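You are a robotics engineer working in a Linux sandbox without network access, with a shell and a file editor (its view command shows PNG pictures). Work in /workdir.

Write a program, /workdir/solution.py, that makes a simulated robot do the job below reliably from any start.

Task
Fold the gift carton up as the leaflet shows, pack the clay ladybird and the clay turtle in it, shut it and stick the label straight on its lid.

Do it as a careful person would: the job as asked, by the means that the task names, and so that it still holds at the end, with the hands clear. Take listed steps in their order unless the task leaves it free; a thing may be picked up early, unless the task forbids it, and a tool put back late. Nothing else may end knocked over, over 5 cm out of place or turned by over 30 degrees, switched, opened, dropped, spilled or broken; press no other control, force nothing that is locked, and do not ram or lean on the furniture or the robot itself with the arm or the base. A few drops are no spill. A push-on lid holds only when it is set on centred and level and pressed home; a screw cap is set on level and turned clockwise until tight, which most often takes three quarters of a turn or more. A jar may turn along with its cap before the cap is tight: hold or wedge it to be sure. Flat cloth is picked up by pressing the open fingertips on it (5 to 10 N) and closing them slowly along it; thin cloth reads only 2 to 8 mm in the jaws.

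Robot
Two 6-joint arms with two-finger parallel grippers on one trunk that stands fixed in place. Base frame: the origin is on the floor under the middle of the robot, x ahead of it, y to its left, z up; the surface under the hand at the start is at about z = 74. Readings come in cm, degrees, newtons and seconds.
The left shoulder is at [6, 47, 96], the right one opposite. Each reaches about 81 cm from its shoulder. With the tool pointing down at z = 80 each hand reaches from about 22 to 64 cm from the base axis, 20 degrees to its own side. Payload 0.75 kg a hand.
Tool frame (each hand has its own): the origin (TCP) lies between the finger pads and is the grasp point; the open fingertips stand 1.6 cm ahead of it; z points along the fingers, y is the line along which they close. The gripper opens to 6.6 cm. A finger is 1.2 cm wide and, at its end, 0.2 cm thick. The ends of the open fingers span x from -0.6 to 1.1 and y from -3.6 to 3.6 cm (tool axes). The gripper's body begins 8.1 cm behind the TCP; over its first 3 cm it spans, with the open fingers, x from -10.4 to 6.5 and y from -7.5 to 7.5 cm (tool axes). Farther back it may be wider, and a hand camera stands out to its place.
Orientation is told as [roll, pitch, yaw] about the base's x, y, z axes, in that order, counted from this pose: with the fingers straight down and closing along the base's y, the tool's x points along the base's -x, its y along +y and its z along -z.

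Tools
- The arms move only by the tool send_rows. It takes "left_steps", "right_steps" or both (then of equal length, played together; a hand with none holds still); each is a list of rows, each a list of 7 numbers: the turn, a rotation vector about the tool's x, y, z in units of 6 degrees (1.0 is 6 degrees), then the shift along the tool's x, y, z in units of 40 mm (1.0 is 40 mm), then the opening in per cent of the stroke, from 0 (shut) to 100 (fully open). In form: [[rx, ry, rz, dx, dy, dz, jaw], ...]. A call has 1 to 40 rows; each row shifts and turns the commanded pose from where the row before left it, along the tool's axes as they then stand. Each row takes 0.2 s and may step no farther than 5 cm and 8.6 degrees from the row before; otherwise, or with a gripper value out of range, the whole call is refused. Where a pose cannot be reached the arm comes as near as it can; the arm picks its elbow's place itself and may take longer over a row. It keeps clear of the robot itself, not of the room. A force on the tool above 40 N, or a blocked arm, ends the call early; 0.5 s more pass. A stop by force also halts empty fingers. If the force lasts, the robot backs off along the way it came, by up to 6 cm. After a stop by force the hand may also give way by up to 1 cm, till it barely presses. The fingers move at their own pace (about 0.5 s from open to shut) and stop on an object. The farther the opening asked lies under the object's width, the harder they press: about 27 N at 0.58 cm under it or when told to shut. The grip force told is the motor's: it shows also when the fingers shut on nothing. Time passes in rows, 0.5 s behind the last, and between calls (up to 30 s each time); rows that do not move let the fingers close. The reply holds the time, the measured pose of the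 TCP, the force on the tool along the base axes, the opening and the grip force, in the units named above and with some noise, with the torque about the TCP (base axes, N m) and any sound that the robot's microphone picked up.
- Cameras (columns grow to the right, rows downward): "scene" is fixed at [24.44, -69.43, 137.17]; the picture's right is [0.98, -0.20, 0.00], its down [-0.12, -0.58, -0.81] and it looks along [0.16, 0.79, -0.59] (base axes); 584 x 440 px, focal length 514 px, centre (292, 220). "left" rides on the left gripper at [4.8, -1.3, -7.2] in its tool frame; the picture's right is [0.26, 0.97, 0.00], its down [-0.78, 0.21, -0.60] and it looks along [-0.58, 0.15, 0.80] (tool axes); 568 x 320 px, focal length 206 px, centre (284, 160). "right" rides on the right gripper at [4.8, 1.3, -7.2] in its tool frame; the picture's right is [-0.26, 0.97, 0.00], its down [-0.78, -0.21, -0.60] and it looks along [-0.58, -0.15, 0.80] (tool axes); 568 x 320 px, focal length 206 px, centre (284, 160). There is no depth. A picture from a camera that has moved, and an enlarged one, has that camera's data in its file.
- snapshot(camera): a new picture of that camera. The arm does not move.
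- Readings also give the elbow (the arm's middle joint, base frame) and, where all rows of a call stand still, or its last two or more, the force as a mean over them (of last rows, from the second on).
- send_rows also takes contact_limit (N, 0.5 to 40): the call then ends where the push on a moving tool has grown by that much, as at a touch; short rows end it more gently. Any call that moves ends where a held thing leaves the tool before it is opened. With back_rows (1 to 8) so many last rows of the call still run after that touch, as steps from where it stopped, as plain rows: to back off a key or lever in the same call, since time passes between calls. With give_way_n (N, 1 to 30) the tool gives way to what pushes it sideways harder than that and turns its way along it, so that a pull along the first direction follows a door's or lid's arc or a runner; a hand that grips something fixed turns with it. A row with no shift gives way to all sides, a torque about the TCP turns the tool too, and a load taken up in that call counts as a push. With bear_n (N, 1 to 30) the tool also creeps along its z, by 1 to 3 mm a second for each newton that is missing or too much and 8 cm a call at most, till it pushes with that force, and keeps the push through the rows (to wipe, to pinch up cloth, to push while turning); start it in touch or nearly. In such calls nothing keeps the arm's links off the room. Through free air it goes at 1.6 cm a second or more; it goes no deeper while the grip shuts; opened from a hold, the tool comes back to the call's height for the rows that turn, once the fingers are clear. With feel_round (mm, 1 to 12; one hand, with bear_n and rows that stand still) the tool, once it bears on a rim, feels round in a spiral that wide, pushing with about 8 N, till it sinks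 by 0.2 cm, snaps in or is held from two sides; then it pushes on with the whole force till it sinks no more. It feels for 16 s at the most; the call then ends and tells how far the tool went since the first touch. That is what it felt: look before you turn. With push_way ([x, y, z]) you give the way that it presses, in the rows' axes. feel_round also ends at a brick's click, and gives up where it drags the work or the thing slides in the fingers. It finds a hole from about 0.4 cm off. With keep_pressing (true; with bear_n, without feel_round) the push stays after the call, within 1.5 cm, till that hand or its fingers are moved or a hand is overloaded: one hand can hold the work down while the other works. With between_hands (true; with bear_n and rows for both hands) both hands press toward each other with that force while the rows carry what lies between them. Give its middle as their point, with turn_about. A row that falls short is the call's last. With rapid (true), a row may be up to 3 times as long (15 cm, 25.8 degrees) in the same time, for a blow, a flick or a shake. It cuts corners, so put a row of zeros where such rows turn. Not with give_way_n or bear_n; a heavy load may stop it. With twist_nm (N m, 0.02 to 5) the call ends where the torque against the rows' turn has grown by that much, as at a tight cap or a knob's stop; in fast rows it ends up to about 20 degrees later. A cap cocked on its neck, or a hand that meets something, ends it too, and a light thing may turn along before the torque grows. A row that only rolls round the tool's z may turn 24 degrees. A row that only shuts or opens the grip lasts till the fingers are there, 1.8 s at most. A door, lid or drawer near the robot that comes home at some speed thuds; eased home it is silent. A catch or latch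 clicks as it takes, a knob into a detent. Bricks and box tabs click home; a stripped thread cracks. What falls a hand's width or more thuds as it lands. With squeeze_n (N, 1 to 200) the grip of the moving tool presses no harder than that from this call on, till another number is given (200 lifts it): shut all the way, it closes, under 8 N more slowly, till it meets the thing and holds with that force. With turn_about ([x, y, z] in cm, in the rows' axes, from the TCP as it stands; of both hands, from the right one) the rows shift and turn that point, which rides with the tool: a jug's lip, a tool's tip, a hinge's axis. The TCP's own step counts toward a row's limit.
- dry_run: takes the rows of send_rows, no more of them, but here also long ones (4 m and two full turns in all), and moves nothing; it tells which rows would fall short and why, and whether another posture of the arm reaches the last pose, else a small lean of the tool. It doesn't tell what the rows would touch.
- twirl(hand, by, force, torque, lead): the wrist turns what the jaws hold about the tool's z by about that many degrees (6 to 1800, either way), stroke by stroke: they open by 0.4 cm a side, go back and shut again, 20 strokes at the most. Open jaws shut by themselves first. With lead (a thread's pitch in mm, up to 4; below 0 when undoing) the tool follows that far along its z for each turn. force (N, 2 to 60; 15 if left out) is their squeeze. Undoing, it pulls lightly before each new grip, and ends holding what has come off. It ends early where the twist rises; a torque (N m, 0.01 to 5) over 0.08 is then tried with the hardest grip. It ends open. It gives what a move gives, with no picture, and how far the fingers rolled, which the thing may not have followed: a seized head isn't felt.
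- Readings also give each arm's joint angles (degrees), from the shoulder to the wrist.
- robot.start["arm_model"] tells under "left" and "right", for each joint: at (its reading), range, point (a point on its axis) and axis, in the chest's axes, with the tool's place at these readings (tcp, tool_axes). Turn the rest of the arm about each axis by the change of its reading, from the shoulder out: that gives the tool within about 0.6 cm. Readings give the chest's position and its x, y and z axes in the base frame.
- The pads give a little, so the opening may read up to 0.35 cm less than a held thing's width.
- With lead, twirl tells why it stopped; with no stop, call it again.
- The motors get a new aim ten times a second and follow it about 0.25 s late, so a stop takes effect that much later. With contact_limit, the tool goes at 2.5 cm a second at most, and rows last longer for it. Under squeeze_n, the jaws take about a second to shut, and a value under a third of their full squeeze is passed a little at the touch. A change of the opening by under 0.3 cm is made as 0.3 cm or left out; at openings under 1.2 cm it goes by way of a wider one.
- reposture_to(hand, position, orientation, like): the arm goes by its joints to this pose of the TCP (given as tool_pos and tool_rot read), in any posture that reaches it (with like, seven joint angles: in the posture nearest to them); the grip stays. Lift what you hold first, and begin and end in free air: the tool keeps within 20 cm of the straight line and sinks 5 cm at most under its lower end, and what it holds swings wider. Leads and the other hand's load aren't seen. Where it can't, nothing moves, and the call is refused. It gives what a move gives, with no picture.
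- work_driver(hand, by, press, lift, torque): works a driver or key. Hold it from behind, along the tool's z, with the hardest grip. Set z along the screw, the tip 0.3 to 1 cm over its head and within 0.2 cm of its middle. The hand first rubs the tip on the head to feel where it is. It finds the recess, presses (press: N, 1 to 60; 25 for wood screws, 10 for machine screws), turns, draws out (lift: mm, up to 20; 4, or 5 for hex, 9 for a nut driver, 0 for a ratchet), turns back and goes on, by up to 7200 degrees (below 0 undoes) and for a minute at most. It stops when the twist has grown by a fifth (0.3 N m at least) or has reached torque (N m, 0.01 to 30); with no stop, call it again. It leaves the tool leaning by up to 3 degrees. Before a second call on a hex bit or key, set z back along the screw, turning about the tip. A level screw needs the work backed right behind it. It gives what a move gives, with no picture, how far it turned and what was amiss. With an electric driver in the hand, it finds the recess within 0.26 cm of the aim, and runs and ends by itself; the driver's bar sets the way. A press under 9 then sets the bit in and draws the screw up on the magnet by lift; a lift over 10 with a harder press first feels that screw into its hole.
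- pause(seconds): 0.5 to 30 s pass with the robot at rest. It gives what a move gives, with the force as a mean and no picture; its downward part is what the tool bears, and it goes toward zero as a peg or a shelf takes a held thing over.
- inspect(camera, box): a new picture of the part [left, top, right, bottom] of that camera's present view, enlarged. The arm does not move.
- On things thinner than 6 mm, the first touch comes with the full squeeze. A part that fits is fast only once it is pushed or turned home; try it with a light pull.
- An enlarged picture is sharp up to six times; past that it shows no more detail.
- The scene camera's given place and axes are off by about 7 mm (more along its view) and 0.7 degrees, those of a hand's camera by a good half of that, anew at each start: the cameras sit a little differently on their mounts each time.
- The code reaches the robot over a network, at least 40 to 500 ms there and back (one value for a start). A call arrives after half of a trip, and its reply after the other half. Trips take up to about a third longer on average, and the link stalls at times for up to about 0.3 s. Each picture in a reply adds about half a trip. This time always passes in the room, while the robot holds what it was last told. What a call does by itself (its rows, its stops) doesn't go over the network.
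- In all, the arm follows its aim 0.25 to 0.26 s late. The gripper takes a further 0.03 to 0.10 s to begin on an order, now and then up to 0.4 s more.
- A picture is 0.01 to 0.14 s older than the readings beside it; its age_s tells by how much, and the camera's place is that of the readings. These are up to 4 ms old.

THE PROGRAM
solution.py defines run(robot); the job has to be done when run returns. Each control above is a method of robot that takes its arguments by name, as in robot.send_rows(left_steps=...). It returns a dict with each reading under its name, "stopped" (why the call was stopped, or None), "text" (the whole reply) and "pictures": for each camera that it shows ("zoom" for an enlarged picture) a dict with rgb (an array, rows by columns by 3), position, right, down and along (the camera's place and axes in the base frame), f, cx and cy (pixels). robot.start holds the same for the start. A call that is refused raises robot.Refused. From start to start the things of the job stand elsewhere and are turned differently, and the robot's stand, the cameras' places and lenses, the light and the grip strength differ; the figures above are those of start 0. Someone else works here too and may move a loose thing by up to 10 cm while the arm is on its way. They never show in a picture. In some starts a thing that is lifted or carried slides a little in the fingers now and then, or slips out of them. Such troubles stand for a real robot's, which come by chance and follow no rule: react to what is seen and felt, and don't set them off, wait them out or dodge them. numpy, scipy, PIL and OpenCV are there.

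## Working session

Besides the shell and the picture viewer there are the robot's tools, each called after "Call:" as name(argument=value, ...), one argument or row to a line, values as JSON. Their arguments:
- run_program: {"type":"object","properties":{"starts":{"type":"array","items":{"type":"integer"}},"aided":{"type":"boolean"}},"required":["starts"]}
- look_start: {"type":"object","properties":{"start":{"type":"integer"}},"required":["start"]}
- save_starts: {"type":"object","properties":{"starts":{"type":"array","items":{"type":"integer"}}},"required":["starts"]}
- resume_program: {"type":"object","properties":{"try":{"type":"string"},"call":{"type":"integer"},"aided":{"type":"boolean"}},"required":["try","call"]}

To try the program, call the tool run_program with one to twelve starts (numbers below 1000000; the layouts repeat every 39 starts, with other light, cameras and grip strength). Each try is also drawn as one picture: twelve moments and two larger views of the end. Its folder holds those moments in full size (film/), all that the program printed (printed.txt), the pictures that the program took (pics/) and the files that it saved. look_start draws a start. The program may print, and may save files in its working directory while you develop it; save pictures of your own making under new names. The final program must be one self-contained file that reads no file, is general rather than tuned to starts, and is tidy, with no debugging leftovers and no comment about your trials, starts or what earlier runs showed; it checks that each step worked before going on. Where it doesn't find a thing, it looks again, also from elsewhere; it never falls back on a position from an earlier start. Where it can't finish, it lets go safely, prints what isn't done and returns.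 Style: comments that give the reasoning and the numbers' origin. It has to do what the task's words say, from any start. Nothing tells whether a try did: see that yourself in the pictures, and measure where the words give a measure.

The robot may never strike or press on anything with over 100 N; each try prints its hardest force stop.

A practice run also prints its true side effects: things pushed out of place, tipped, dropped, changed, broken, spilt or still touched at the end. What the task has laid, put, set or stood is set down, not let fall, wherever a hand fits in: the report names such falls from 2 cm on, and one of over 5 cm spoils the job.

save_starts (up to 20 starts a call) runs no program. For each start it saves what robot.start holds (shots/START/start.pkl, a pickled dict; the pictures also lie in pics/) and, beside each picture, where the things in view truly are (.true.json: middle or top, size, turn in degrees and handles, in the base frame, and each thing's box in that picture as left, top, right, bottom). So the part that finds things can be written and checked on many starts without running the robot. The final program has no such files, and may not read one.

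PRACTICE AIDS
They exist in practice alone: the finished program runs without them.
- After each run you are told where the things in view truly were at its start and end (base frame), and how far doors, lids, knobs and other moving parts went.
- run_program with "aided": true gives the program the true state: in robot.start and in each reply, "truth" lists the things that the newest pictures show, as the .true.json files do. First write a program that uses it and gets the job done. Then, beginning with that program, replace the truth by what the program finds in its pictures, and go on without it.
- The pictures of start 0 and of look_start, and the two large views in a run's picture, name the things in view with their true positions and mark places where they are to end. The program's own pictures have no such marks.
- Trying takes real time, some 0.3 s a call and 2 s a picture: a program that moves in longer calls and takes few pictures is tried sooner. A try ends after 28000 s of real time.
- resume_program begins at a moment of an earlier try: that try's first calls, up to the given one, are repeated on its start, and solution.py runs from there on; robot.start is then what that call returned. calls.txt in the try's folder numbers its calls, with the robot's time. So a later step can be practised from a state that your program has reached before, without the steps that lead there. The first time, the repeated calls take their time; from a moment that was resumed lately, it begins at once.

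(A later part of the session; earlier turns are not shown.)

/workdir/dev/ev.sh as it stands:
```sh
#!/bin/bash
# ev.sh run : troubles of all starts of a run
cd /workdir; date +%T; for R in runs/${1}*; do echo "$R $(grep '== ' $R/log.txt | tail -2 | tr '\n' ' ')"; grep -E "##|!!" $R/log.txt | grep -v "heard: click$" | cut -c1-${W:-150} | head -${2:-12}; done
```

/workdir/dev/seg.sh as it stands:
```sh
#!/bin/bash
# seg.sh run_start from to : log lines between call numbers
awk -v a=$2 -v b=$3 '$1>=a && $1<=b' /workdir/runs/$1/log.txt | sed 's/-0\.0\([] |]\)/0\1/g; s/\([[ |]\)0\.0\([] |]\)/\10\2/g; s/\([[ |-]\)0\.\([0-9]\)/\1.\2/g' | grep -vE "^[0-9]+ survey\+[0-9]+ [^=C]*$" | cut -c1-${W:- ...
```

Call:
run_program(
  starts=[3,4,9,27,18,22,0,29],
  aided=true,
)

```text
start 3: the program ran to its end; ended at 686 s after 232 calls; force stops 2, the hardest at 40 N; side effects: none; picture: runs/062_start3/film.png
truly, at the start (base frame, cm): gift carton middle [33.5, 0.1, 74.7], turned -90.0 degrees; clay ladybird middle [50.1, 21.9, 75.5], turned -81.0 degrees; gift carton inside top [33.9, 0.1, 74.9], turned -90.0 degrees; clay turtle middle [49.0, 34.8, 75.5], turned -90.0 degrees; label middle [43.9, -32.0, 82.1], turned -90.0 degrees; gift carton right outer wall middle [33.4, -11.2, 74.7], turned to 0.0 degrees (shut 90.0, open 0.0); gift carton right wall top middle [33.4, -14.5, 74.7], turned to -0.0 degrees (shut 90.0, open 0.0); gift carton right inner wall middle [33.4, -17.7, 74.7], turned to -0.0 degrees (shut 90.0, open 0.0); gift carton right front ear middle [25.7, -10.0, 74.7], turned to -0.0 degrees (shut 90.0, open 0.0); gift carton right back ear middle [41.1, -10.1, 74.7], turned to 0.0 degrees (shut 90.0, open 0.0); gift carton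 front wall middle [25.7, 0.1, 74.7], turned to 0.0 degrees (shut 90.0, open 0.0); gift carton back wall middle [41.4, 0.0, 74.7], turned to -0.0 degrees (shut 90.0, open 0.0); blue craft board middle [41.0, 0.0, 74.3], turned -90.0 degrees; gift carton left inner wall middle [33.6, 17.8, 74.7], turned to -0.0 degrees (shut 90.0, open 0.0); gift carton right lid wing middle [49.0, -9.3, 74.7], turned to 0.0 degrees (shut 90.0, open 0.0); gift carton left wall top middle [33.5, 14.6, 74.7], turned to -0.0 degrees (shut 90.0, open 0.0)
truly, at the end (base frame, cm): gift carton middle [36.8, -0.5, 74.7], turned -79.0 degrees; clay ladybird middle [50.1, 21.9, 75.5], turned -81.0 degrees; gift carton inside top [37.2, -0.4, 74.9], turned -79.0 degrees; label middle [43.9, -32.0, 82.1], turned -90.0 degrees; gift carton left lid wing middle [40.2, 9.7, 85.4], turned to 1.3 degrees (shut 90.0, open 0.0); gift carton right lid wing middle [43.8, -8.6, 85.4], turned to 1.5 degrees (shut 90.0, open 0.0); gift carton right wall top middle [38.4, -8.4, 80.7], turned to 85.2 degrees (shut 90.0, open 0.0); gift carton tuck flap middle [42.6, 0.6, 92.7], turned to -0.0 degrees (shut 90.0, open 0.0); gift carton left inner wall middle [35.0, 8.8, 81.6], turned to 41.9 degrees (shut 90.0, open 0.0); gift carton left wall top middle [34.5, 11.2, 79.7], turned to 54.2 degrees (shut 90.0, open 0.0); gift carton right outer wall middle [38.5, -8.7, 77.7], turned to 89.6 degrees (shut 90.0, open 0.0); gift carton right inner wall middle [38.3, -8.0, 77.8], turned to 94.1 degrees (shut 90.0, open 0.0); gift carton lid middle [42.1, 0.5, 85.4], turned to -3.3 degrees (shut 90.0, open 0.0); gift carton left outer wall middle [34.9, 9.5, 77.1], turned to 51.0 degrees (shut 90.0, open 0.0);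 gift carton left back ear middle [38.1, 7.9, 77.6], turned to 89.3 degrees (shut 90.0, open 0.0); gift carton left front ear middle [32.5, 6.8, 77.6], turned to 89.3 degrees (shut 90.0, open 0.0)
truly, parts that move: gift carton right outer wall turns from 90 (shut) to 0 (open) degrees: 0 at the start, -4 to 90 on the way, 89.6 at the end; gift carton right wall top turns from 90 (shut) to 0 (open) degrees: -0 at the start, -0 to 85.2 on the way, 85.2 at the end; gift carton right inner wall turns from 90 (shut) to 0 (open) degrees: -0 at the start, -0 to 110 on the way, 94.1 at the end; gift carton right front ear turns from 90 (shut) to 0 (open) degrees: -0 at the start, -1.2 to 172 on the way, 89.9 at the end; gift carton right back ear turns from 90 (shut) to 0 (open) degrees: 0 at the start, -1 to 172 on the way, 90 at the end; gift carton front wall turns from 90 (shut) to 0 (open) degrees: 0 at the start, 0 to 138.1 on the way, 88.4 at the end; gift carton back wall turns from 90 (shut) to 0 (open) degrees: -0 at the start, -0 to 136 on the way, 89.1 at the end; gift carton left inner wall turns from 90 (shut) to 0 (open) degrees: -0 at the start, -0 to 78.3 on the way, 41.9 at the end
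Stopped: the left side's tab did not click home. Not done: fold the left side wall, pack the ladybird, pack the turtle, bend the tuck flap and the left wing, bend the right wing, shut the lid, stick the label on, see that the label is straight.

start 4: the program ran to its end; ended at 714 s after 251 calls; force stops 2, the hardest at 56 N; side effects: none; picture: runs/062_start4/film.png
truly, at the start (base frame, cm): gift carton middle [33.6, 15.4, 74.7], turned -91.0 degrees; clay ladybird middle [46.3, 38.0, 75.5], turned 106.0 degrees; gift carton inside top [34.0, 15.3, 74.9], turned -91.0 degrees; clay turtle middle [39.0, 53.6, 75.5], turned -89.0 degrees; label middle [43.8, -16.8, 82.1], turned -91.0 degrees; gift carton right wall top middle [33.4, 0.8, 74.7], turned to -0.0 degrees (shut 90.0, open 0.0); gift carton right outer wall middle [33.5, 4.1, 74.7], turned to 0.0 degrees (shut 90.0, open 0.0); gift carton right inner wall middle [33.4, -2.4, 74.7], turned to -0.0 degrees (shut 90.0, open 0.0); gift carton right back ear middle [41.2, 5.1, 74.7], turned to 0.0 degrees (shut 90.0, open 0.0); gift carton right front ear middle [25.8, 5.3, 74.7], turned to -0.0 degrees (shut 90.0, open 0.0); gift carton right lid wing middle [49.0, 5.8, 74.7], turned to 0.0 degrees (shut 90.0, open 0.0); gift carton back wall middle [41.5, 15.3, 74.7], turned to -0.0 degrees (shut 90.0, open 0.0); blue craft board middle [41.1, 15.3, 74.3], turned -91.0 degrees; gift carton front wall middle [25.8, 15.4, 74.7], turned to 0.0 degrees (shut 90.0, open 0.0); gift carton lid middle [49.1, 15.2, 74.7], turned to -0.0 degrees (shut 90.0, open 0.0); label feeder middle [48.4, -16.8, 78.3], turned -91.0 degrees
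truly, at the end (base frame, cm): gift carton middle [37.9, 16.5, 74.7], turned -76.0 degrees; clay ladybird middle [50.3, 42.5, 75.5], turned 107.0 degrees; gift carton inside top [38.2, 16.6, 74.9], turned -76.0 degrees; clay turtle middle [39.0, 53.5, 75.5], turned -89.0 degrees; label middle [43.7, -17.0, 82.1], turned -90.0 degrees; gift carton right lid wing middle [50.8, 10.2, 83.4], turned to 6.4 degrees (shut 90.0, open 0.0); gift carton right back ear middle [46.6, 8.3, 77.1], turned to -2.8 degrees (shut 90.0, open 0.0); gift carton left lid wing middle [46.3, 28.3, 83.3], turned to 1.4 degrees (shut 90.0, open 0.0); gift carton right inner wall middle [42.3, -0.8, 74.8], turned to 0.2 degrees (shut 90.0, open 0.0); gift carton right wall top middle [41.5, 2.3, 74.8], turned to 0.3 degrees (shut 90.0, open 0.0); label feeder middle [48.3, -17.0, 78.3], turned -90.0 degrees; gift carton right front ear middle [36.4, 8.2, 77.9], turned to 101.1 degrees (shut 90.0, open 0.0); gift carton tuck flap middle [53.4, 20.5, 88.7], turned to 0.3 degrees (shut 90.0, open 0.0); gift carton right outer wall middle [40.7, 5.5, 74.8], turned to 0.2 degrees (shut 90.0, open 0.0); gift carton lid middle [48.7, 19.2, 83.3], turned to -11.1 degrees (shut 90.0, open 0.0); gift carton left back ear middle [40.4, 24.9, 78.2], turned to 101.1 degrees (shut 90.0, open 0.0)
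truly, parts that move: gift carton right wall top turns from 90 (shut) to 0 (open) degrees: -0 at the start, -0 to 0.3 on the way, 0.3 at the end; gift carton right outer wall turns from 90 (shut) to 0 (open) degrees: 0 at the start, -1.8 to 0.2 on the way, 0.2 at the end; gift carton right inner wall turns from 90 (shut) to 0 (open) degrees: -0 at the start, -0 to 0.2 on the way, 0.2 at the end; gift carton right back ear turns from 90 (shut) to 0 (open) degrees: 0 at the start, -5 to 40.2 on the way, -2.8 at the end; gift carton right front ear turns from 90 (shut) to 0 (open) degrees: -0 at the start, -8.7 to 172 on the way, 101.1 at the end; gift carton right lid wing turns from 90 (shut) to 0 (open) degrees: 0 at the start, -1.4 to 21.9 on the way, 6.4 at the end; gift carton back wall turns from 90 (shut) to 0 (open) degrees: -0 at the start, -0 to 134.8 on the way, 58.6 at the end; gift carton front wall turns from 90 (shut) to 0 (open) degrees: 0 at the start, -0.4 to 130.6 on the way, 77 at the end
Stopped: an ear is not in. Not done: fold in the right ears, fold the right side wall, fold the left side wall, pack the ladybird, pack the turtle, bend the tuck flap and the left wing, bend the right wing, shut the lid, stick the label on, see that the label is straight.

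start 9: the program ran to its end; ended at 1066 s after 387 calls; force stops 0; side effects: none; picture: runs/062_start9/film.png
truly, at the start (base frame, cm): gift carton middle [28.0, 5.9, 74.7], turned -90.0 degrees; clay ladybird middle [40.9, 27.2, 75.5], turned 63.0 degrees; gift carton inside top [28.4, 5.9, 74.9], turned -90.0 degrees; clay turtle middle [37.1, 37.2, 75.5], turned 150.0 degrees; label middle [38.7, -26.1, 82.1], turned -90.0 degrees; gift carton right back ear middle [35.8, -4.2, 74.7], turned to 0.0 degrees (shut 90.0, open 0.0); gift carton right outer wall middle [28.1, -5.4, 74.7], turned to 0.0 degrees (shut 90.0, open 0.0); gift carton back wall middle [35.9, 5.9, 74.7], turned to -0.0 degrees (shut 90.0, open 0.0); gift carton right lid wing middle [43.6, -3.4, 74.7], turned to 0.0 degrees (shut 90.0, open 0.0); gift carton right wall top middle [28.1, -8.7, 74.7], turned to -0.0 degrees (shut 90.0, open 0.0); blue craft board middle [35.5, 5.9, 74.3], turned -90.0 degrees; gift carton right inner wall middle [28.1, -11.9, 74.7], turned to -0.0 degrees (shut 90.0, open 0.0); gift carton lid middle [43.6, 5.9, 74.7], turned to -0.0 degrees (shut 90.0, open 0.0); gift carton right front ear middle [20.4, -4.3, 74.7], turned to -0.0 degrees (shut 90.0, open 0.0); gift carton front wall middle [20.2, 5.8, 74.7], turned to 0.0 degrees (shut 90.0, open 0.0); gift carton tuck flap middle [50.9, 5.9, 74.7], turned to -0.0 degrees (shut 90.0, open 0.0)
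truly, at the end (base frame, cm): gift carton inside top [38.3, 8.0, 74.9], turned -79.0 degrees; label middle [38.0, 6.2, 80.6], turned -79.0 degrees; gift carton lid middle [38.0, 8.0, 80.4], turned to 91.5 degrees (shut 90.0, open 0.0); gift carton right wall top middle [39.5, 0.1, 80.6], turned to 93.3 degrees (shut 90.0, open 0.0); gift carton left wall top middle [36.3, 15.8, 80.6], turned to 93.8 degrees (shut 90.0, open 0.0); gift carton back wall middle [42.7, 8.9, 77.7], turned to 91.3 degrees (shut 90.0, open 0.0); gift carton right lid wing middle [39.4, 1.3, 78.3], turned to 100.6 degrees (shut 90.0, open 0.0); gift carton tuck flap middle [33.4, 7.0, 77.6], turned to 88.1 degrees (shut 90.0, open 0.0); gift carton front wall middle [33.1, 7.0, 77.7], turned to 89.1 degrees (shut 90.0, open 0.0); gift carton right inner wall middle [39.4, 0.5, 77.7], turned to 86.0 degrees (shut 90.0, open 0.0); gift carton left inner wall middle [36.4, 15.4, 77.7], turned to 85.5 degrees (shut 90.0, open 0.0); gift carton right outer wall middle [39.6, -0.2, 77.7], turned to 89.6 degrees (shut 90.0, open 0.0); blue craft board middle [35.5, 5.9, 74.3], turned -90.0 degrees; label feeder middle [43.2, -26.1, 78.3], turned -90.0 degrees; leaflet middle [70.5, 0.7, 87.3], turned -89.0 degrees
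truly, parts that move: gift carton right back ear turns from 90 (shut) to 0 (open) degrees: 0 at the start, -3.2 to 172 on the way, 89.4 at the end; gift carton right outer wall turns from 90 (shut) to 0 (open) degrees: 0 at the start, -5.1 to 91 on the way, 89.6 at the end; gift carton back wall turns from 90 (shut) to 0 (open) degrees: -0 at the start, -0 to 137.2 on the way, 91.3 at the end; gift carton right lid wing turns from 90 (shut) to 0 (open) degrees: 0 at the start, -1.1 to 172 on the way, 100.6 at the end; gift carton right wall top turns from 90 (shut) to 0 (open) degrees: -0 at the start, -0 to 94.6 on the way, 93.3 at the end; gift carton right inner wall turns from 90 (shut) to 0 (open) degrees: -0 at the start, -0 to 109.6 on the way, 86 at the end; gift carton lid turns from 90 (shut) to 0 (open) degrees: -0 at the start, -14.3 to 91.5 on the way, 91.5 at the end; gift carton right front ear turns from 90 (shut) to 0 (open) degrees: -0 at the start, -1.3 to 172 on the way, 89.4 at the end
Done.

start 27: the program ran to its end; ended at 633 s after 249 calls; force stops 3, the hardest at 48 N; side effects: none; picture: runs/062_start27/film.png
truly, at the start (base frame, cm): gift carton middle [29.0, 13.0, 74.7], turned -90.0 degrees; clay ladybird middle [48.0, 34.4, 75.5], turned -73.0 degrees; gift carton inside top [29.4, 13.0, 74.9], turned -90.0 degrees; clay turtle middle [33.6, 38.1, 75.5], turned -106.0 degrees; label middle [39.5, -19.0, 82.1], turned -90.0 degrees; gift carton right back ear middle [36.7, 2.9, 74.7], turned to 0.0 degrees (shut 90.0, open 0.0); gift carton right wall top middle [29.0, -1.6, 74.7], turned to -0.0 degrees (shut 90.0, open 0.0); gift carton right inner wall middle [29.0, -4.8, 74.7], turned to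 -0.0 degrees (shut 90.0, open 0.0); gift carton right outer wall middle [29.0, 1.7, 74.7], turned to 0.0 degrees (shut 90.0, open 0.0); gift carton right lid wing middle [44.5, 3.7, 74.7], turned to 0.0 degrees (shut 90.0, open 0.0); gift carton back wall middle [36.9, 13.0, 74.7], turned to -0.0 degrees (shut 90.0, open 0.0); gift carton right front ear middle [21.3, 2.9, 74.7], turned to -0.0 degrees (shut 90.0, open 0.0); blue craft board middle [36.5, 13.0, 74.3], turned -90.0 degrees; label feeder middle [44.1, -19.0, 78.3], turned -90.0 degrees; gift carton lid middle [44.5, 13.0, 74.7], turned to -0.0 degrees (shut 90.0, open 0.0); gift carton front wall middle [21.2, 13.0, 74.7], turned to 0.0 degrees (shut 90.0, open 0.0)
truly, at the end (base frame, cm): gift carton middle [36.9, 16.5, 74.7], turned -92.0 degrees; clay ladybird middle [50.5, 41.4, 75.5], turned -82.0 degrees; gift carton inside top [37.3, 16.5, 74.9], turned -92.0 degrees; clay turtle middle [40.2, 49.7, 75.5], turned -105.0 degrees; label middle [39.5, -19.0, 82.1], turned -90.0 degrees; gift carton left lid wing middle [42.5, 25.6, 85.4], turned to 1.3 degrees (shut 90.0, open 0.0); gift carton left inner wall middle [37.2, 26.6, 81.5], turned to 42.9 degrees (shut 90.0, open 0.0); gift carton tuck flap middle [42.7, 16.3, 92.7], turned to -0.0 degrees (shut 90.0, open 0.0); gift carton left wall top middle [37.3, 28.8, 79.4], turned to 50.9 degrees (shut 90.0, open 0.0); gift carton lid middle [42.2, 16.3, 85.4], turned to -2.5 degrees (shut 90.0, open 0.0); gift carton left front ear middle [34.3, 24.6, 77.6], turned to 89.1 degrees (shut 90.0, open 0.0); gift carton left outer wall middle [37.2, 26.8, 76.9], turned to 46.2 degrees (shut 90.0, open 0.0); gift carton left back ear middle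 [40.0, 24.4, 77.6], turned to 89.1 degrees (shut 90.0, open 0.0); gift carton right lid wing middle [41.8, 7.0, 85.4], turned to 2.2 degrees (shut 90.0, open 0.0); gift carton front wall middle [31.9, 16.6, 77.7], turned to 88.4 degrees (shut 90.0, open 0.0); gift carton back wall middle [41.9, 16.3, 77.7], turned to 88.9 degrees (shut 90.0, open 0.0)
truly, parts that move: gift carton right back ear turns from 90 (shut) to 0 (open) degrees: 0 at the start, -1.4 to 172 on the way, 89.4 at the end; gift carton right wall top turns from 90 (shut) to 0 (open) degrees: -0 at the start, -0 to 86.1 on the way, 86.1 at the end; gift carton right inner wall turns from 90 (shut) to 0 (open) degrees: -0 at the start, -0 to 110.1 on the way, 93.2 at the end; gift carton right outer wall turns from 90 (shut) to 0 (open) degrees: 0 at the start, -5.5 to 90.1 on the way, 89.5 at the end; gift carton right lid wing turns from 90 (shut) to 0 (open) degrees: 0 at the start, -1.5 to 2.7 on the way, 2.2 at the end; gift carton back wall turns from 90 (shut) to 0 (open) degrees: -0 at the start, -0 to 136.3 on the way, 88.9 at the end; gift carton right front ear turns from 90 (shut) to 0 (open) degrees: -0 at the start, -1.3 to 172 on the way, 89.4 at the end; gift carton lid turns from 90 (shut) to 0 (open) degrees: -0 at the start, -6.3 to -0 on the way, -2.5 at the end
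Stopped: stopped in row 11 (right hand): the force on the tool passed its limit at 47 N (the readings are from after the stop); the commanded pose is now the measured one. Not done: fold the left side wall, pack the ladybird, pack the turtle, bend the tuck flap and the left wing, bend the right wing, shut the lid, stick the label on, see that the label is straight.

start 18: the program ran to its end; ended at 883 s after 354 calls; force stops 0; side effects: none; picture: runs/062_start18/film.png
truly, at the start (base frame, cm): gift carton middle [38.9, -0.4, 74.7], turned -90.0 degrees; clay ladybird middle [48.5, 20.2, 75.5], turned 30.0 degrees; gift carton inside top [39.3, -0.4, 74.9], turned -90.0 degrees; clay turtle middle [52.1, 38.0, 75.5], turned 23.0 degrees; label middle [49.6, -32.4, 82.1], turned -90.0 degrees; gift carton right front ear middle [31.3, -10.6, 74.7], turned to -0.0 degrees (shut 90.0, open 0.0); gift carton right wall top middle [39.0, -15.0, 74.7], turned to -0.0 degrees (shut 90.0, open 0.0); gift carton right outer wall middle [39.0, -11.7, 74.7], turned to 0.0 degrees (shut 90.0, open 0.0); gift carton right inner wall middle [39.0, -18.2, 74.7], turned to -0.0 degrees (shut 90.0, open 0.0); gift carton front wall middle [31.1, -0.4, 74.7], turned to 0.0 degrees (shut 90.0, open 0.0); gift carton right back ear middle [46.7, -10.5, 74.7], turned to 0.0 degrees (shut 90.0, open 0.0); gift carton left front ear middle [31.2, 9.7, 74.7], turned to -0.0 degrees (shut 90.0, open 0.0); gift carton back wall middle [46.8, -0.4, 74.7], turned to -0.0 degrees (shut 90.0, open 0.0); blue craft board middle [46.4, -0.4, 74.3], turned -90.0 degrees; gift carton left outer wall middle [38.9, 10.9, 74.7], turned to 0.0 degrees (shut 90.0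, open 0.0); gift carton left wall top middle [38.9, 14.2, 74.7], turned to -0.0 degrees (shut 90.0, open 0.0)
truly, at the end (base frame, cm): gift carton inside top [39.7, 6.0, 74.9], turned -80.0 degrees; label middle [39.5, 3.9, 80.6], turned -80.0 degrees; gift carton lid middle [39.4, 5.9, 80.4], turned to 91.5 degrees (shut 90.0, open 0.0); gift carton right wall top middle [40.7, -2.0, 80.7], turned to 88.9 degrees (shut 90.0, open 0.0); gift carton left wall top middle [38.0, 13.8, 80.6], turned to 94.1 degrees (shut 90.0, open 0.0); gift carton back wall middle [44.1, 6.7, 77.7], turned to 91.3 degrees (shut 90.0, open 0.0); gift carton right lid wing middle [40.6, -0.8, 78.3], turned to 100.1 degrees (shut 90.0, open 0.0); gift carton tuck flap middle [34.8, 5.1, 77.6], turned to 88.1 degrees (shut 90.0, open 0.0); gift carton front wall middle [34.5, 5.1, 77.7], turned to 89.1 degrees (shut 90.0, open 0.0); gift carton right inner wall middle [40.6, -1.6, 77.8], turned to 90.4 degrees (shut 90.0, open 0.0); gift carton left inner wall middle [38.1, 13.4, 77.7], turned to 85.1 degrees (shut 90.0, open 0.0); gift carton right outer wall middle [40.7, -2.3, 77.7], turned to 89.5 degrees (shut 90.0, open 0.0); gift carton left outer wall middle [38.0, 14.1, 77.7], turned to 89.6 degrees (shut 90.0, open 0.0); blue craft board middle [46.4, -0.4, 74.3], turned -90.0 degrees; label feeder middle [54.1, -32.4, 78.3], turned -90.0 degrees; leaflet middle [82.5, 1.0, 87.3], turned -89.0 degrees
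truly, parts that move: gift carton right front ear turns from 90 (shut) to 0 (open) degrees: -0 at the start, -1.3 to 172 on the way, 90 at the end; gift carton right wall top turns from 90 (shut) to 0 (open) degrees: -0 at the start, -0 to 88.9 on the way, 88.9 at the end; gift carton right outer wall turns from 90 (shut) to 0 (open) degrees: 0 at the start, -5 to 91.6 on the way, 89.5 at the end; gift carton right inner wall turns from 90 (shut) to 0 (open) degrees: -0 at the start, -0 to 110.3 on the way, 90.4 at the end; gift carton front wall turns from 90 (shut) to 0 (open) degrees: 0 at the start, 0 to 137.5 on the way, 89.1 at the end; gift carton right back ear turns from 90 (shut) to 0 (open) degrees: 0 at the start, -2.2 to 172 on the way, 89.8 at the end; gift carton left front ear turns from 90 (shut) to 0 (open) degrees: -0 at the start, -3.7 to 172 on the way, 89.4 at the end; gift carton back wall turns from 90 (shut) to 0 (open) degrees: -0 at the start, -0 to 136.8 on the way, 91.3 at the end
Done.

start 22: the program ran to its end; ended at 916 s after 373 calls; force stops 0; side effects: none; picture: runs/062_start22/film.png
truly, at the start (base frame, cm): gift carton middle [29.0, 13.0, 74.7], turned -90.0 degrees; clay ladybird middle [42.7, 40.5, 75.5], turned -118.0 degrees; gift carton inside top [29.4, 13.0, 74.9], turned -90.0 degrees; clay turtle middle [41.5, 49.6, 75.5], turned 44.0 degrees; label middle [39.5, -19.0, 82.1], turned -90.0 degrees; gift carton right outer wall middle [29.0, 1.7, 74.7], turned to 0.0 degrees (shut 90.0, open 0.0); gift carton right wall top middle [29.0, -1.6, 74.7], turned to -0.0 degrees (shut 90.0, open 0.0); gift carton right inner wall middle [29.0, -4.8, 74.7], turned to -0.0 degrees (shut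 90.0, open 0.0); gift carton right front ear middle [21.3, 2.9, 74.7], turned to -0.0 degrees (shut 90.0, open 0.0); gift carton right back ear middle [36.7, 2.9, 74.7], turned to 0.0 degrees (shut 90.0, open 0.0); gift carton front wall middle [21.2, 13.0, 74.7], turned to 0.0 degrees (shut 90.0, open 0.0); gift carton back wall middle [36.9, 13.0, 74.7], turned to -0.0 degrees (shut 90.0, open 0.0); blue craft board middle [36.5, 13.0, 74.3], turned -90.0 degrees; gift carton right lid wing middle [44.5, 3.7, 74.7], turned to 0.0 degrees (shut 90.0, open 0.0); gift carton lid middle [44.5, 13.0, 74.7], turned to -0.0 degrees (shut 90.0, open 0.0); gift carton left outer wall middle [29.0, 24.3, 74.7], turned to 0.0 degrees (shut 90.0, open 0.0)
truly, at the end (base frame, cm): gift carton inside top [38.3, 13.3, 74.9], turned -81.0 degrees; label middle [38.5, 11.3, 80.6], turned -82.0 degrees; gift carton lid middle [38.0, 13.3, 80.4], turned to 91.5 degrees (shut 90.0, open 0.0); gift carton left wall top middle [36.7, 21.2, 80.6], turned to 94.2 degrees (shut 90.0, open 0.0); gift carton right wall top middle [39.2, 5.3, 80.6], turned to 93.8 degrees (shut 90.0, open 0.0); gift carton back wall middle [42.7, 14.0, 77.7], turned to 91.2 degrees (shut 90.0, open 0.0); gift carton right lid wing middle [39.2, 6.5, 78.3], turned to 100.2 degrees (shut 90.0, open 0.0); gift carton tuck flap middle [33.4, 12.5, 77.6], turned to 88.1 degrees (shut 90.0, open 0.0); gift carton front wall middle [33.1, 12.5, 77.7], turned to 89.2 degrees (shut 90.0, open 0.0); gift carton left inner wall middle [36.7, 20.8, 77.7], turned to 85.1 degrees (shut 90.0, open 0.0); gift carton right inner wall middle [39.2, 5.7, 77.7], turned to 85.4 degrees (shut 90.0, open 0.0); gift carton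 left outer wall middle [36.6, 21.5, 77.7], turned to 89.6 degrees (shut 90.0, open 0.0); gift carton right outer wall middle [39.3, 5.0, 77.7], turned to 89.6 degrees (shut 90.0, open 0.0); blue craft board middle [36.5, 12.9, 74.3], turned -90.0 degrees; label feeder middle [44.1, -19.0, 78.3], turned -90.0 degrees; leaflet middle [70.4, 17.2, 87.3], turned -92.0 degrees
truly, parts that move: gift carton right outer wall turns from 90 (shut) to 0 (open) degrees: 0 at the start, -5.3 to 90 on the way, 89.6 at the end; gift carton right wall top turns from 90 (shut) to 0 (open) degrees: -0 at the start, -0 to 95.7 on the way, 93.8 at the end; gift carton right inner wall turns from 90 (shut) to 0 (open) degrees: -0 at the start, -0 to 109.7 on the way, 85.4 at the end; gift carton right front ear turns from 90 (shut) to 0 (open) degrees: -0 at the start, -1.3 to 172 on the way, 89.4 at the end; gift carton right back ear turns from 90 (shut) to 0 (open) degrees: 0 at the start, -0.3 to 172 on the way, 89.4 at the end; gift carton front wall turns from 90 (shut) to 0 (open) degrees: 0 at the start, 0 to 138.2 on the way, 89.2 at the end; gift carton back wall turns from 90 (shut) to 0 (open) degrees: -0 at the start, -0 to 135.5 on the way, 91.2 at the end; gift carton right lid wing turns from 90 (shut) to 0 (open) degrees: 0 at the start, -1.5 to 172 on the way, 100.2 at the end
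Done.

start 0: the program ran to its end; ended at 1027 s after 371 calls; force stops 0; side effects: none; picture: runs/062_start0/film.png
truly, at the start (base frame, cm): gift carton middle [28.6, 1.7, 74.7], turned -90.0 degrees; clay ladybird middle [40.0, 39.9, 75.5], turned 72.0 degrees; gift carton inside top [29.0, 1.7, 74.9], turned -90.0 degrees; clay turtle middle [25.7, 32.9, 75.5], turned 55.0 degrees; label middle [39.0, -30.4, 82.1], turned -90.0 degrees; gift carton left inner wall middle [28.7, 19.4, 74.7], turned to -0.0 degrees (shut 90.0, open 0.0); gift carton left wall top middle [28.7, 16.2, 74.7], turned to -0.0 degrees (shut 90.0, open 0.0); gift carton left back ear middle [36.4, 11.7, 74.7], turned to 0.0 degrees (shut 90.0, open 0.0); gift carton left outer wall middle [28.7, 13.0, 74.7], turned to 0.0 degrees (shut 90.0, open 0.0); gift carton right outer wall middle [28.6, -9.6, 74.7], turned to 0.0 degrees (shut 90.0, open 0.0); gift carton right front ear middle [20.9, -8.4, 74.7], turned to -0.0 degrees (shut 90.0, open 0.0); gift carton right wall top middle [28.6, -12.9, 74.7], turned to -0.0 degrees (shut 90.0, open 0.0); gift carton right back ear middle [36.3, -8.5, 74.7], turned to 0.0 degrees (shut 90.0, open 0.0); gift carton front wall middle [20.8, 1.7, 74.7], turned to 0.0 degrees (shut 90.0, open 0.0); gift carton left lid wing middle [44.2, 10.9, 74.7], turned to 0.0 degrees (shut 90.0, open 0.0); gift carton back wall middle [36.5, 1.6, 74.7], turned to -0.0 degrees (shut 90.0, open 0.0)
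truly, at the end (base frame, cm): gift carton inside top [40.1, 5.5, 74.9], turned -78.0 degrees; label middle [40.1, 3.3, 80.6], turned -79.0 degrees; gift carton lid middle [39.7, 5.4, 80.4], turned to 91.5 degrees (shut 90.0, open 0.0); gift carton right wall top middle [41.3, -2.4, 80.6], turned to 93.8 degrees (shut 90.0, open 0.0); gift carton left wall top middle [38.0, 13.3, 80.6], turned to 94.0 degrees (shut 90.0, open 0.0); gift carton back wall middle [44.4, 6.4, 77.7], turned to 91.3 degrees (shut 90.0, open 0.0); gift carton right lid wing middle [41.2, -1.2, 78.3], turned to 101.7 degrees (shut 90.0, open 0.0); gift carton front wall middle [34.8, 4.4, 77.7], turned to 89.1 degrees (shut 90.0, open 0.0); gift carton right inner wall middle [41.3, -2.0, 77.7], turned to 85.4 degrees (shut 90.0, open 0.0); gift carton left inner wall middle [38.1, 12.9, 77.7], turned to 85.3 degrees (shut 90.0, open 0.0); gift carton right outer wall middle [41.4, -2.7, 77.7], turned to 89.6 degrees (shut 90.0, open 0.0); blue craft board middle [36.1, 1.7, 74.3], turned -90.0 degrees; label feeder middle [43.6, -30.4, 78.3], turned -90.0 degrees; leaflet middle [70.5, -4.7, 87.3], turned -88.0 degrees
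truly, parts that move: gift carton left inner wall turns from 90 (shut) to 0 (open) degrees: -0 at the start, -0.1 to 107.4 on the way, 85.3 at the end; gift carton left wall top turns from 90 (shut) to 0 (open) degrees: -0 at the start, -0.4 to 95.3 on the way, 94 at the end; gift carton left back ear turns from 90 (shut) to 0 (open) degrees: 0 at the start, -1 to 172 on the way, 89.4 at the end; gift carton left outer wall turns from 90 (shut) to 0 (open) degrees: 0 at the start, -1.9 to 90.6 on the way, 89.5 at the end; gift carton right outer wall turns from 90 (shut) to 0 (open) degrees: 0 at the start, -4.7 to 90.3 on the way, 89.6 at the end; gift carton right front ear turns from 90 (shut) to 0 (open) degrees: -0 at the start, -1.2 to 172 on the way, 89.9 at the end; gift carton right wall top turns from 90 (shut) to 0 (open) degrees: -0 at the start, -0 to 95.7 on the way, 93.8 at the end; gift carton right back ear turns from 90 (shut) to 0 (open) degrees: 0 at the start, -0.2 to 172 on the way, 89.9 at the end
Done.

start 29: the program ran to its end; ended at 911 s after 349 calls; force stops 0; side effects: none; picture: runs/062_start29/film.png
truly, at the start (base frame, cm): gift carton middle [34.0, -2.0, 74.7], turned -90.0 degrees; clay ladybird middle [51.4, 18.6, 75.5], turned 64.0 degrees; gift carton inside top [34.4, -2.0, 74.9], turned -90.0 degrees; clay turtle middle [53.8, 29.1, 75.5], turned -77.0 degrees; label middle [44.5, -34.0, 82.1], turned -90.0 degrees; gift carton right outer wall middle [34.0, -13.3, 74.7], turned to 0.0 degrees (shut 90.0, open 0.0); gift carton right wall top middle [34.0, -16.6, 74.7], turned to -0.0 degrees (shut 90.0, open 0.0); gift carton right front ear middle [26.3, -12.1, 74.7], turned to -0.0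 degrees (shut 90.0, open 0.0); gift carton right inner wall middle [34.0, -19.8, 74.7], turned to -0.0 degrees (shut 90.0, open 0.0); gift carton right back ear middle [41.7, -12.1, 74.7], turned to 0.0 degrees (shut 90.0, open 0.0); gift carton front wall middle [26.2, -2.0, 74.7], turned to 0.0 degrees (shut 90.0, open 0.0); gift carton back wall middle [41.9, -2.0, 74.7], turned to -0.0 degrees (shut 90.0, open 0.0); blue craft board middle [41.5, -2.0, 74.3], turned -90.0 degrees; gift carton right lid wing middle [49.5, -11.3, 74.7], turned to 0.0 degrees (shut 90.0, open 0.0); gift carton lid middle [49.5, -2.0, 74.7], turned to -0.0 degrees (shut 90.0, open 0.0); gift carton left outer wall middle [34.0, 9.3, 74.7], turned to 0.0 degrees (shut 90.0, open 0.0)
truly, at the end (base frame, cm): gift carton inside top [38.7, 5.5, 74.9], turned -78.0 degrees; label middle [38.3, 3.4, 80.6], turned -79.0 degrees; gift carton lid middle [38.4, 5.5, 80.4], turned to 91.5 degrees (shut 90.0, open 0.0); gift carton right wall top middle [40.0, -2.4, 80.6], turned to 93.0 degrees (shut 90.0, open 0.0); gift carton left wall top middle [36.7, 13.3, 80.6], turned to 93.9 degrees (shut 90.0, open 0.0); gift carton back wall middle [43.1, 6.5, 77.7], turned to 91.3 degrees (shut 90.0, open 0.0); gift carton right lid wing middle [39.9, -1.1, 78.3], turned to 101.2 degrees (shut 90.0, open 0.0); gift carton tuck flap middle [33.8, 4.5, 77.6], turned to 88.1 degrees (shut 90.0, open 0.0); gift carton front wall middle [33.5, 4.4, 77.7], turned to 89.2 degrees (shut 90.0, open 0.0); gift carton right inner wall middle [39.9, -2.0, 77.7], turned to 86.3 degrees (shut 90.0, open 0.0); gift carton left inner wall middle [36.8, 12.9, 77.7], turned to 85.4 degrees (shut 90.0, open 0.0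); gift carton right outer wall middle [40.1, -2.7, 77.7], turned to 89.6 degrees (shut 90.0, open 0.0); blue craft board middle [41.4, -2.0, 74.3], turned -90.0 degrees; label feeder middle [49.1, -34.0, 78.3], turned -90.0 degrees; leaflet middle [75.6, -1.9, 87.3], turned -89.0 degrees
truly, parts that move: gift carton right outer wall turns from 90 (shut) to 0 (open) degrees: 0 at the start, -5.9 to 91.1 on the way, 89.6 at the end; gift carton right wall top turns from 90 (shut) to 0 (open) degrees: -0 at the start, -0 to 93 on the way, 93 at the end; gift carton right front ear turns from 90 (shut) to 0 (open) degrees: -0 at the start, -1.3 to 172 on the way, 89.9 at the end; gift carton right inner wall turns from 90 (shut) to 0 (open) degrees: -0 at the start, -0 to 109.3 on the way, 86.3 at the end; gift carton right back ear turns from 90 (shut) to 0 (open) degrees: 0 at the start, 0 to 172 on the way, 90 at the end; gift carton front wall turns from 90 (shut) to 0 (open) degrees: 0 at the start, 0 to 137.3 on the way, 89.2 at the end; gift carton back wall turns from 90 (shut) to 0 (open) degrees: -0 at the start, -0 to 134.3 on the way, 91.3 at the end; gift carton right lid wing turns from 90 (shut) to 0 (open) degrees: 0 at the start, -3.1 to 172 on the way, 101.2 at the end
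Done.
```

```bash
cd /workdir; mkdir -p bak/062; cp src/*.py bak/062/; dev/ev.sh 062 14
```

```text
21:44:45
runs/062_start0 362 == STEP check_label t=1002 21:41:45 371 == END t=1026 21:42:02 
runs/062_start18 345 == STEP check_label t=862 21:38:52 354 == END t=883 21:39:08 
176 !! stopped in row 12 (left hand): the held thing left the tool; the commanded pose is now the measured one
301 !! stopped in row 3 (left hand): the held thing left the tool; the commanded pose is now the measured one
runs/062_start22 364 == STEP check_label t=896 21:39:22 373 == END t=916 21:39:37 
210 ## Upset pick_up+8 the ladybird was moved
runs/062_start27 197 == STEP fold_side left t=494 21:30:07 249 == END t=633 21:32:32 
38 ## Upset pick_up+13 the jaws missed the ladybird
217 ## Upset roll_side+17 the left side did not roll over
224 !! stopped in row 11 (right hand): the force on the tool passed its limit at 48 N (the readings are from after the stop); the commanded pose is no
226 ## Upset press_floor+8 stopped in row 11 (right hand): the force on the tool passed its limit at 48 N (the readings are from after the stop); the 
232 !! stopped in row 11 (right hand): the force on the tool passed its limit at 43 N (the readings are from after the stop); the commanded pose is no
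234 ## Upset press_floor+8 stopped in row 11 (right hand): the force on the tool passed its limit at 43 N (the readings are from after the stop); the 
245 !! stopped in row 11 (right hand): the force on the tool passed its limit at 47 N (the readings are from after the stop); the commanded pose is no
247 ## Upset press_floor+8 stopped in row 11 (right hand): the force on the tool passed its limit at 47 N (the readings are from after the stop); the 
248 ## Failed attempt+8 stopped in row 11 (right hand): the force on the tool passed its limit at 47 N (the readings are from after the stop); the com
runs/062_start29 340 == STEP check_label t=889 21:39:19 349 == END t=911 21:39:35 
runs/062_start3 164 == STEP fold_side left t=468 21:29:17 232 == END t=685 21:33:46 
181 ## Upset roll_side+17 the left side did not roll over
193 !! stopped in row 16 (right hand): the force on the tool passed its limit at 40 N (the readings are from after the stop); the commanded pose is no
195 ## Upset force_side+18 stopped in row 16 (right hand): the force on the tool passed its limit at 40 N (the readings are from after the stop); the 
206 !! stopped in row 17 (right hand): the force on the tool passed its limit at 40 N (the readings are from after the stop); the commanded pose is no
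208 ## Upset force_side+18 stopped in row 17 (right hand): the force on the tool passed its limit at 40 N (the readings are from after the stop); the 
232 ## Upset fold_side+19 the left side's tab did not click home
232 ## Failed attempt+8 the left side's tab did not click home
runs/062_start4 143 == STEP fold_ears right t=407 21:27:56 251 == END t=714 21:34:04 
73 !! stopped in row 19 (left hand): the held thing left the tool; the commanded pose is now the measured one
75 ## Upset both_to+6 stopped in row 19 (left hand): the held thing left the tool; the commanded pose is now the measured one
150 !! stopped in row 12 (left hand): the force on the tool passed its limit at 56 N (the readings are from after the stop); the commanded pose is now
152 ## Upset press_floor+8 stopped in row 12 (left hand): the force on the tool passed its limit at 56 N (the readings are from after the stop); the c
160 !! stopped in row 14 (left hand): the force on the tool passed its limit at 43 N (the readings are from after the stop); the commanded pose is now
162 ## Upset fold_ear+14 stopped in row 14 (left hand): the force on the tool passed its limit at 43 N (the readings are from after the stop); the com
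208 ## Upset fold_ears+13 an ear is not in
250 ## Upset fold_ears+13 an ear is not in
251 ## Failed attempt+8 an ear is not in
runs/062_start9 378 == STEP check_label t=1042 21:42:55 387 == END t=1066 21:43:11 
226 ## Upset pick_up+13 the jaws missed the ladybird
```

```bash
cd /workdir; dev/seg.sh 062_start3 164 196; echo; dev/seg.sh 062_start27 197 226
```

```text
164 >> fit .2s 35.5 2.9 -1.0 moved -.3 .6 -.9 err .11 .16 -.02 mis .016 front 89/88 back 89/89 ro 91/90 ri 90/99
164 == STEP fold_side left t=468 21:29:17
164 >> fit .1s 35.6 2.9 -1.0 moved .1 0 .1 err .20 .18 .03 mis .024 lo -2/1
165 hold_by_side+4 r[-2.6 -8.2 10.8|0 .1 .1|g6.59] 
167 hold_by_side+6 r[-1.9 -8.2 8.0|0 0 0|g3.00] 
168 hold_by_side+6 r[-.5 -8.1 1.7|0 -.1 0|g3.00] 
169 hold_by_side+6 r[-.4 -8.0 1.7|.1 0 0|g0.85]  C[35.4 2.9 74.8 -1.0 0]
170 hold_by_side+10 l[-2.6 22.0 8.8|0 .2 .1|g4.00] 
171 hold_by_side+11 r[-.5 -8.2 6.0|0 -.2 -.2|g0.85] l[-2.6 21.9 3.7|-.1 .1 -.2|g4.00] low=-1 C[35.2 2.8 79.4 0 2.0]
172 hold_by_side+12 l[-2.7 17.9 3.7|-.1 .1 -.2|g4.00]  C[35.3 2.5 79.3 0 2.0]
173 hold_by_side+13 r[-.5 -8.0 1.7|0 0 0|g0.85] l[-2.5 17.5 3.9|0 .2 -.3|g4.00] liw=3 low=8 lwt=4 rwt=82 C[35.2 2.9 75.1 -1.0 2.0]
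174 raise_flap+4 l[-2.2 7.0 11.4|0 .0 -.2|g4.00] liw=5 low=86 lwt=6
175 raise_flap+5 l[-2.3 18.7 13.2|.1 0 -.2|g4.00] liw=1 lwt=1
177 roll_side+11 l[-.7 20.1 10.0|0 -.3 -.2|g0.00] 
179 roll_side+12 l[-.5 6.5 6.0|.1 .1 .2|g6.33] lbe=96 liw=11 low=89 lwt=78 C[35.4 3.1 74.8 -1.0 0]
180 roll_side+16 l[-.2 7.7 2.1|.4 -.1 .8|g1.92] lbe=89 lfe=89 liw=77 lwt=88
181 roll_side+17 l[-.2 7.7 2.1|.4 -.1 .8|g1.89] 
181 ## Upset roll_side+17 the left side did not roll over
182 let_go+9 l[-1.6 12.8 16.2|0 .0 0|g6.59] liw=42 riw=96 rwt=84
183 let_go+9 r[-1.4 -12.4 16.5|0 0 -.2|g6.59] low=50 lwt=51
186 >> fit .1s 35.6 3.2 -.6 moved 0 .3 .3 err .30 .06 .35 mis .027 lo 50/50 li 66/42
187 press_floor+7 r[-1.5 -.4 10.0|0 .1 0|g0.00] 
188 press_floor+8 r[-1.2 .7 .5|-.2 -.5 .1|g0.00]  C[35.3 3.0 75.0 -1.0 2.0]
189 force_side+15 l[-.9 14.9 10.2|0 -.1 .1|g4.00] 
190 force_side+16 l[-.8 11.8 4.5|.1 .2 .1|g4.03] liw=47 lwt=68
191 force_side+16 l[-.8 11.7 4.5|.1 .1 0|g4.00] 
192 force_side+17 l[-.7 8.5 5.6|.3 .3 0|g1.18] liw=28 low=83 lwt=86 C[35.2 3.0 74.7 0 .0]
193 !! stopped in row 16 (right hand): the force on the tool passed its limit at 40 N (the readings are from after the stop); the commanded pose is now the measured one
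195 ## Upset force_side+18 stopped in row 16 (right hand): the force on the tool passed its limit at 40 N (the readings are from after the stop); the commanded pose is now the measured one
195 force_side+18 r[.7 4.4 .3|.1 -.1 .1|g0.00] l[.5 9.8 5.8|.1 0 .1|g1.11] liw=61 low=85 lwt=71 riw=94 C[37.2 4.4 74.8 5.0 0]
196 let_go+9 r[.2 -3.5 14.4|0 .1 0|g0.00] liw=44

197 >> fit .2s 35.0 14.5 -2.9 moved -.7 .5 -3.0 err -.77 -.14 -1.93 mis .021 front 86/81 back 80/91 ro 93/90 ri 65/101
197 == STEP fold_side left t=494 21:30:07
197 >> fit .1s 36.5 14.6 1.8 moved 1.5 .2 4.8 err .73 .02 2.82 mis .191 lo -1/1
198 hold_by_side+4 r[-2.7 -8.3 10.8|-.1 0 .1|g6.55] bw=81
200 hold_by_side+6 r[-2.0 -8.4 7.6|-.1 -.2 -.4|g3.05] 
201 hold_by_side+6 r[-1.9 -7.9 8.2|.1 .3 .2|g3.05] 
202 hold_by_side+6 r[-1.9 -8.2 8.2|0 .0 .2|g3.05] 
203 hold_by_side+6 r[-1.9 -8.3 8.0|0 -.1 0|g3.05] 
204 hold_by_side+6 r[-.5 -8.0 1.8|0 .0 .1|g3.05] 
205 hold_by_side+6 r[-.4 -7.9 1.8|.1 .1 .1|g0.84]  C[35.5 14.9 74.8 1.0 1.0]
206 hold_by_side+10 l[-2.6 21.8 8.6|0 .1 -.1|g3.95] 
207 hold_by_side+11 r[-.5 -8.1 5.9|0 -.1 -.3|g0.84] l[-2.6 21.8 4.0|0 0 .1|g3.95]  C[35.2 14.8 79.2 2.0 2.0]
208 hold_by_side+12 l[-2.5 17.8 4.0|.1 .1 .1|g3.95] low=0
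209 hold_by_side+13 r[-.4 -8.0 1.7|.1 0 0|g0.84] l[-2.6 17.4 4.2|-.1 0 -.1|g3.98] liw=4 low=8 lwt=5 C[35.3 14.9 75.1 2.0 3.0]
210 !! heard: click
210 raise_flap+4 l[-2.2 7.1 11.7|.1 .1 .1|g3.98] low=84 rwt=81
211 raise_flap+5 l[-2.3 18.8 13.4|0 .1 0|g3.95] bw=88 fw=88 liw=1 lwt=1
213 roll_side+11 l[-.8 20.4 10.2|0 .0 0|g0.00] 
215 roll_side+12 l[-.5 6.2 6.1|.1 -.2 .3|g6.30] lbe=94 liw=12 low=90 lwt=74 riw=99 C[35.3 14.8 74.8 1.0 0]
216 roll_side+16 l[-.2 7.5 1.9|.3 -.3 .7|g1.93] lbe=89 lfe=89 liw=80 lwt=86
217 roll_side+17 l[-.2 7.6 1.9|.3 -.2 .7|g1.85] liw=82
217 ## Upset roll_side+17 the left side did not roll over
218 let_go+9 l[-1.4 12.7 16.2|0 0 0|g6.58] liw=43
219 let_go+9 r[-1.5 -12.2 16.6|.1 .1 0|g6.58] low=50 lwt=51
222 >> fit .1s 35.1 14.6 1.8 moved -1.4 0 .0 err -.11 -.08 -.18 mis .037 lo 50/50 li 66/43
223 press_floor+7 r[-1.2 -1.9 9.1|.2 -.1 .1|g0.00] 
224 !! stopped in row 11 (right hand): the force on the tool passed its limit at 48 N (the readings are from after the stop); the commanded pose is now the measured one
226 ## Upset press_floor+8 stopped in row 11 (right hand): the force on the tool passed its limit at 48 N (the readings are from after the stop); the commanded pose is now the measured one
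226 press_floor+8 r[-.6 2.1 3.6|0 .1 .1|g0.00] riw=96 rwt=83 C[36.3 15.9 74.7 -4.0 0]
```

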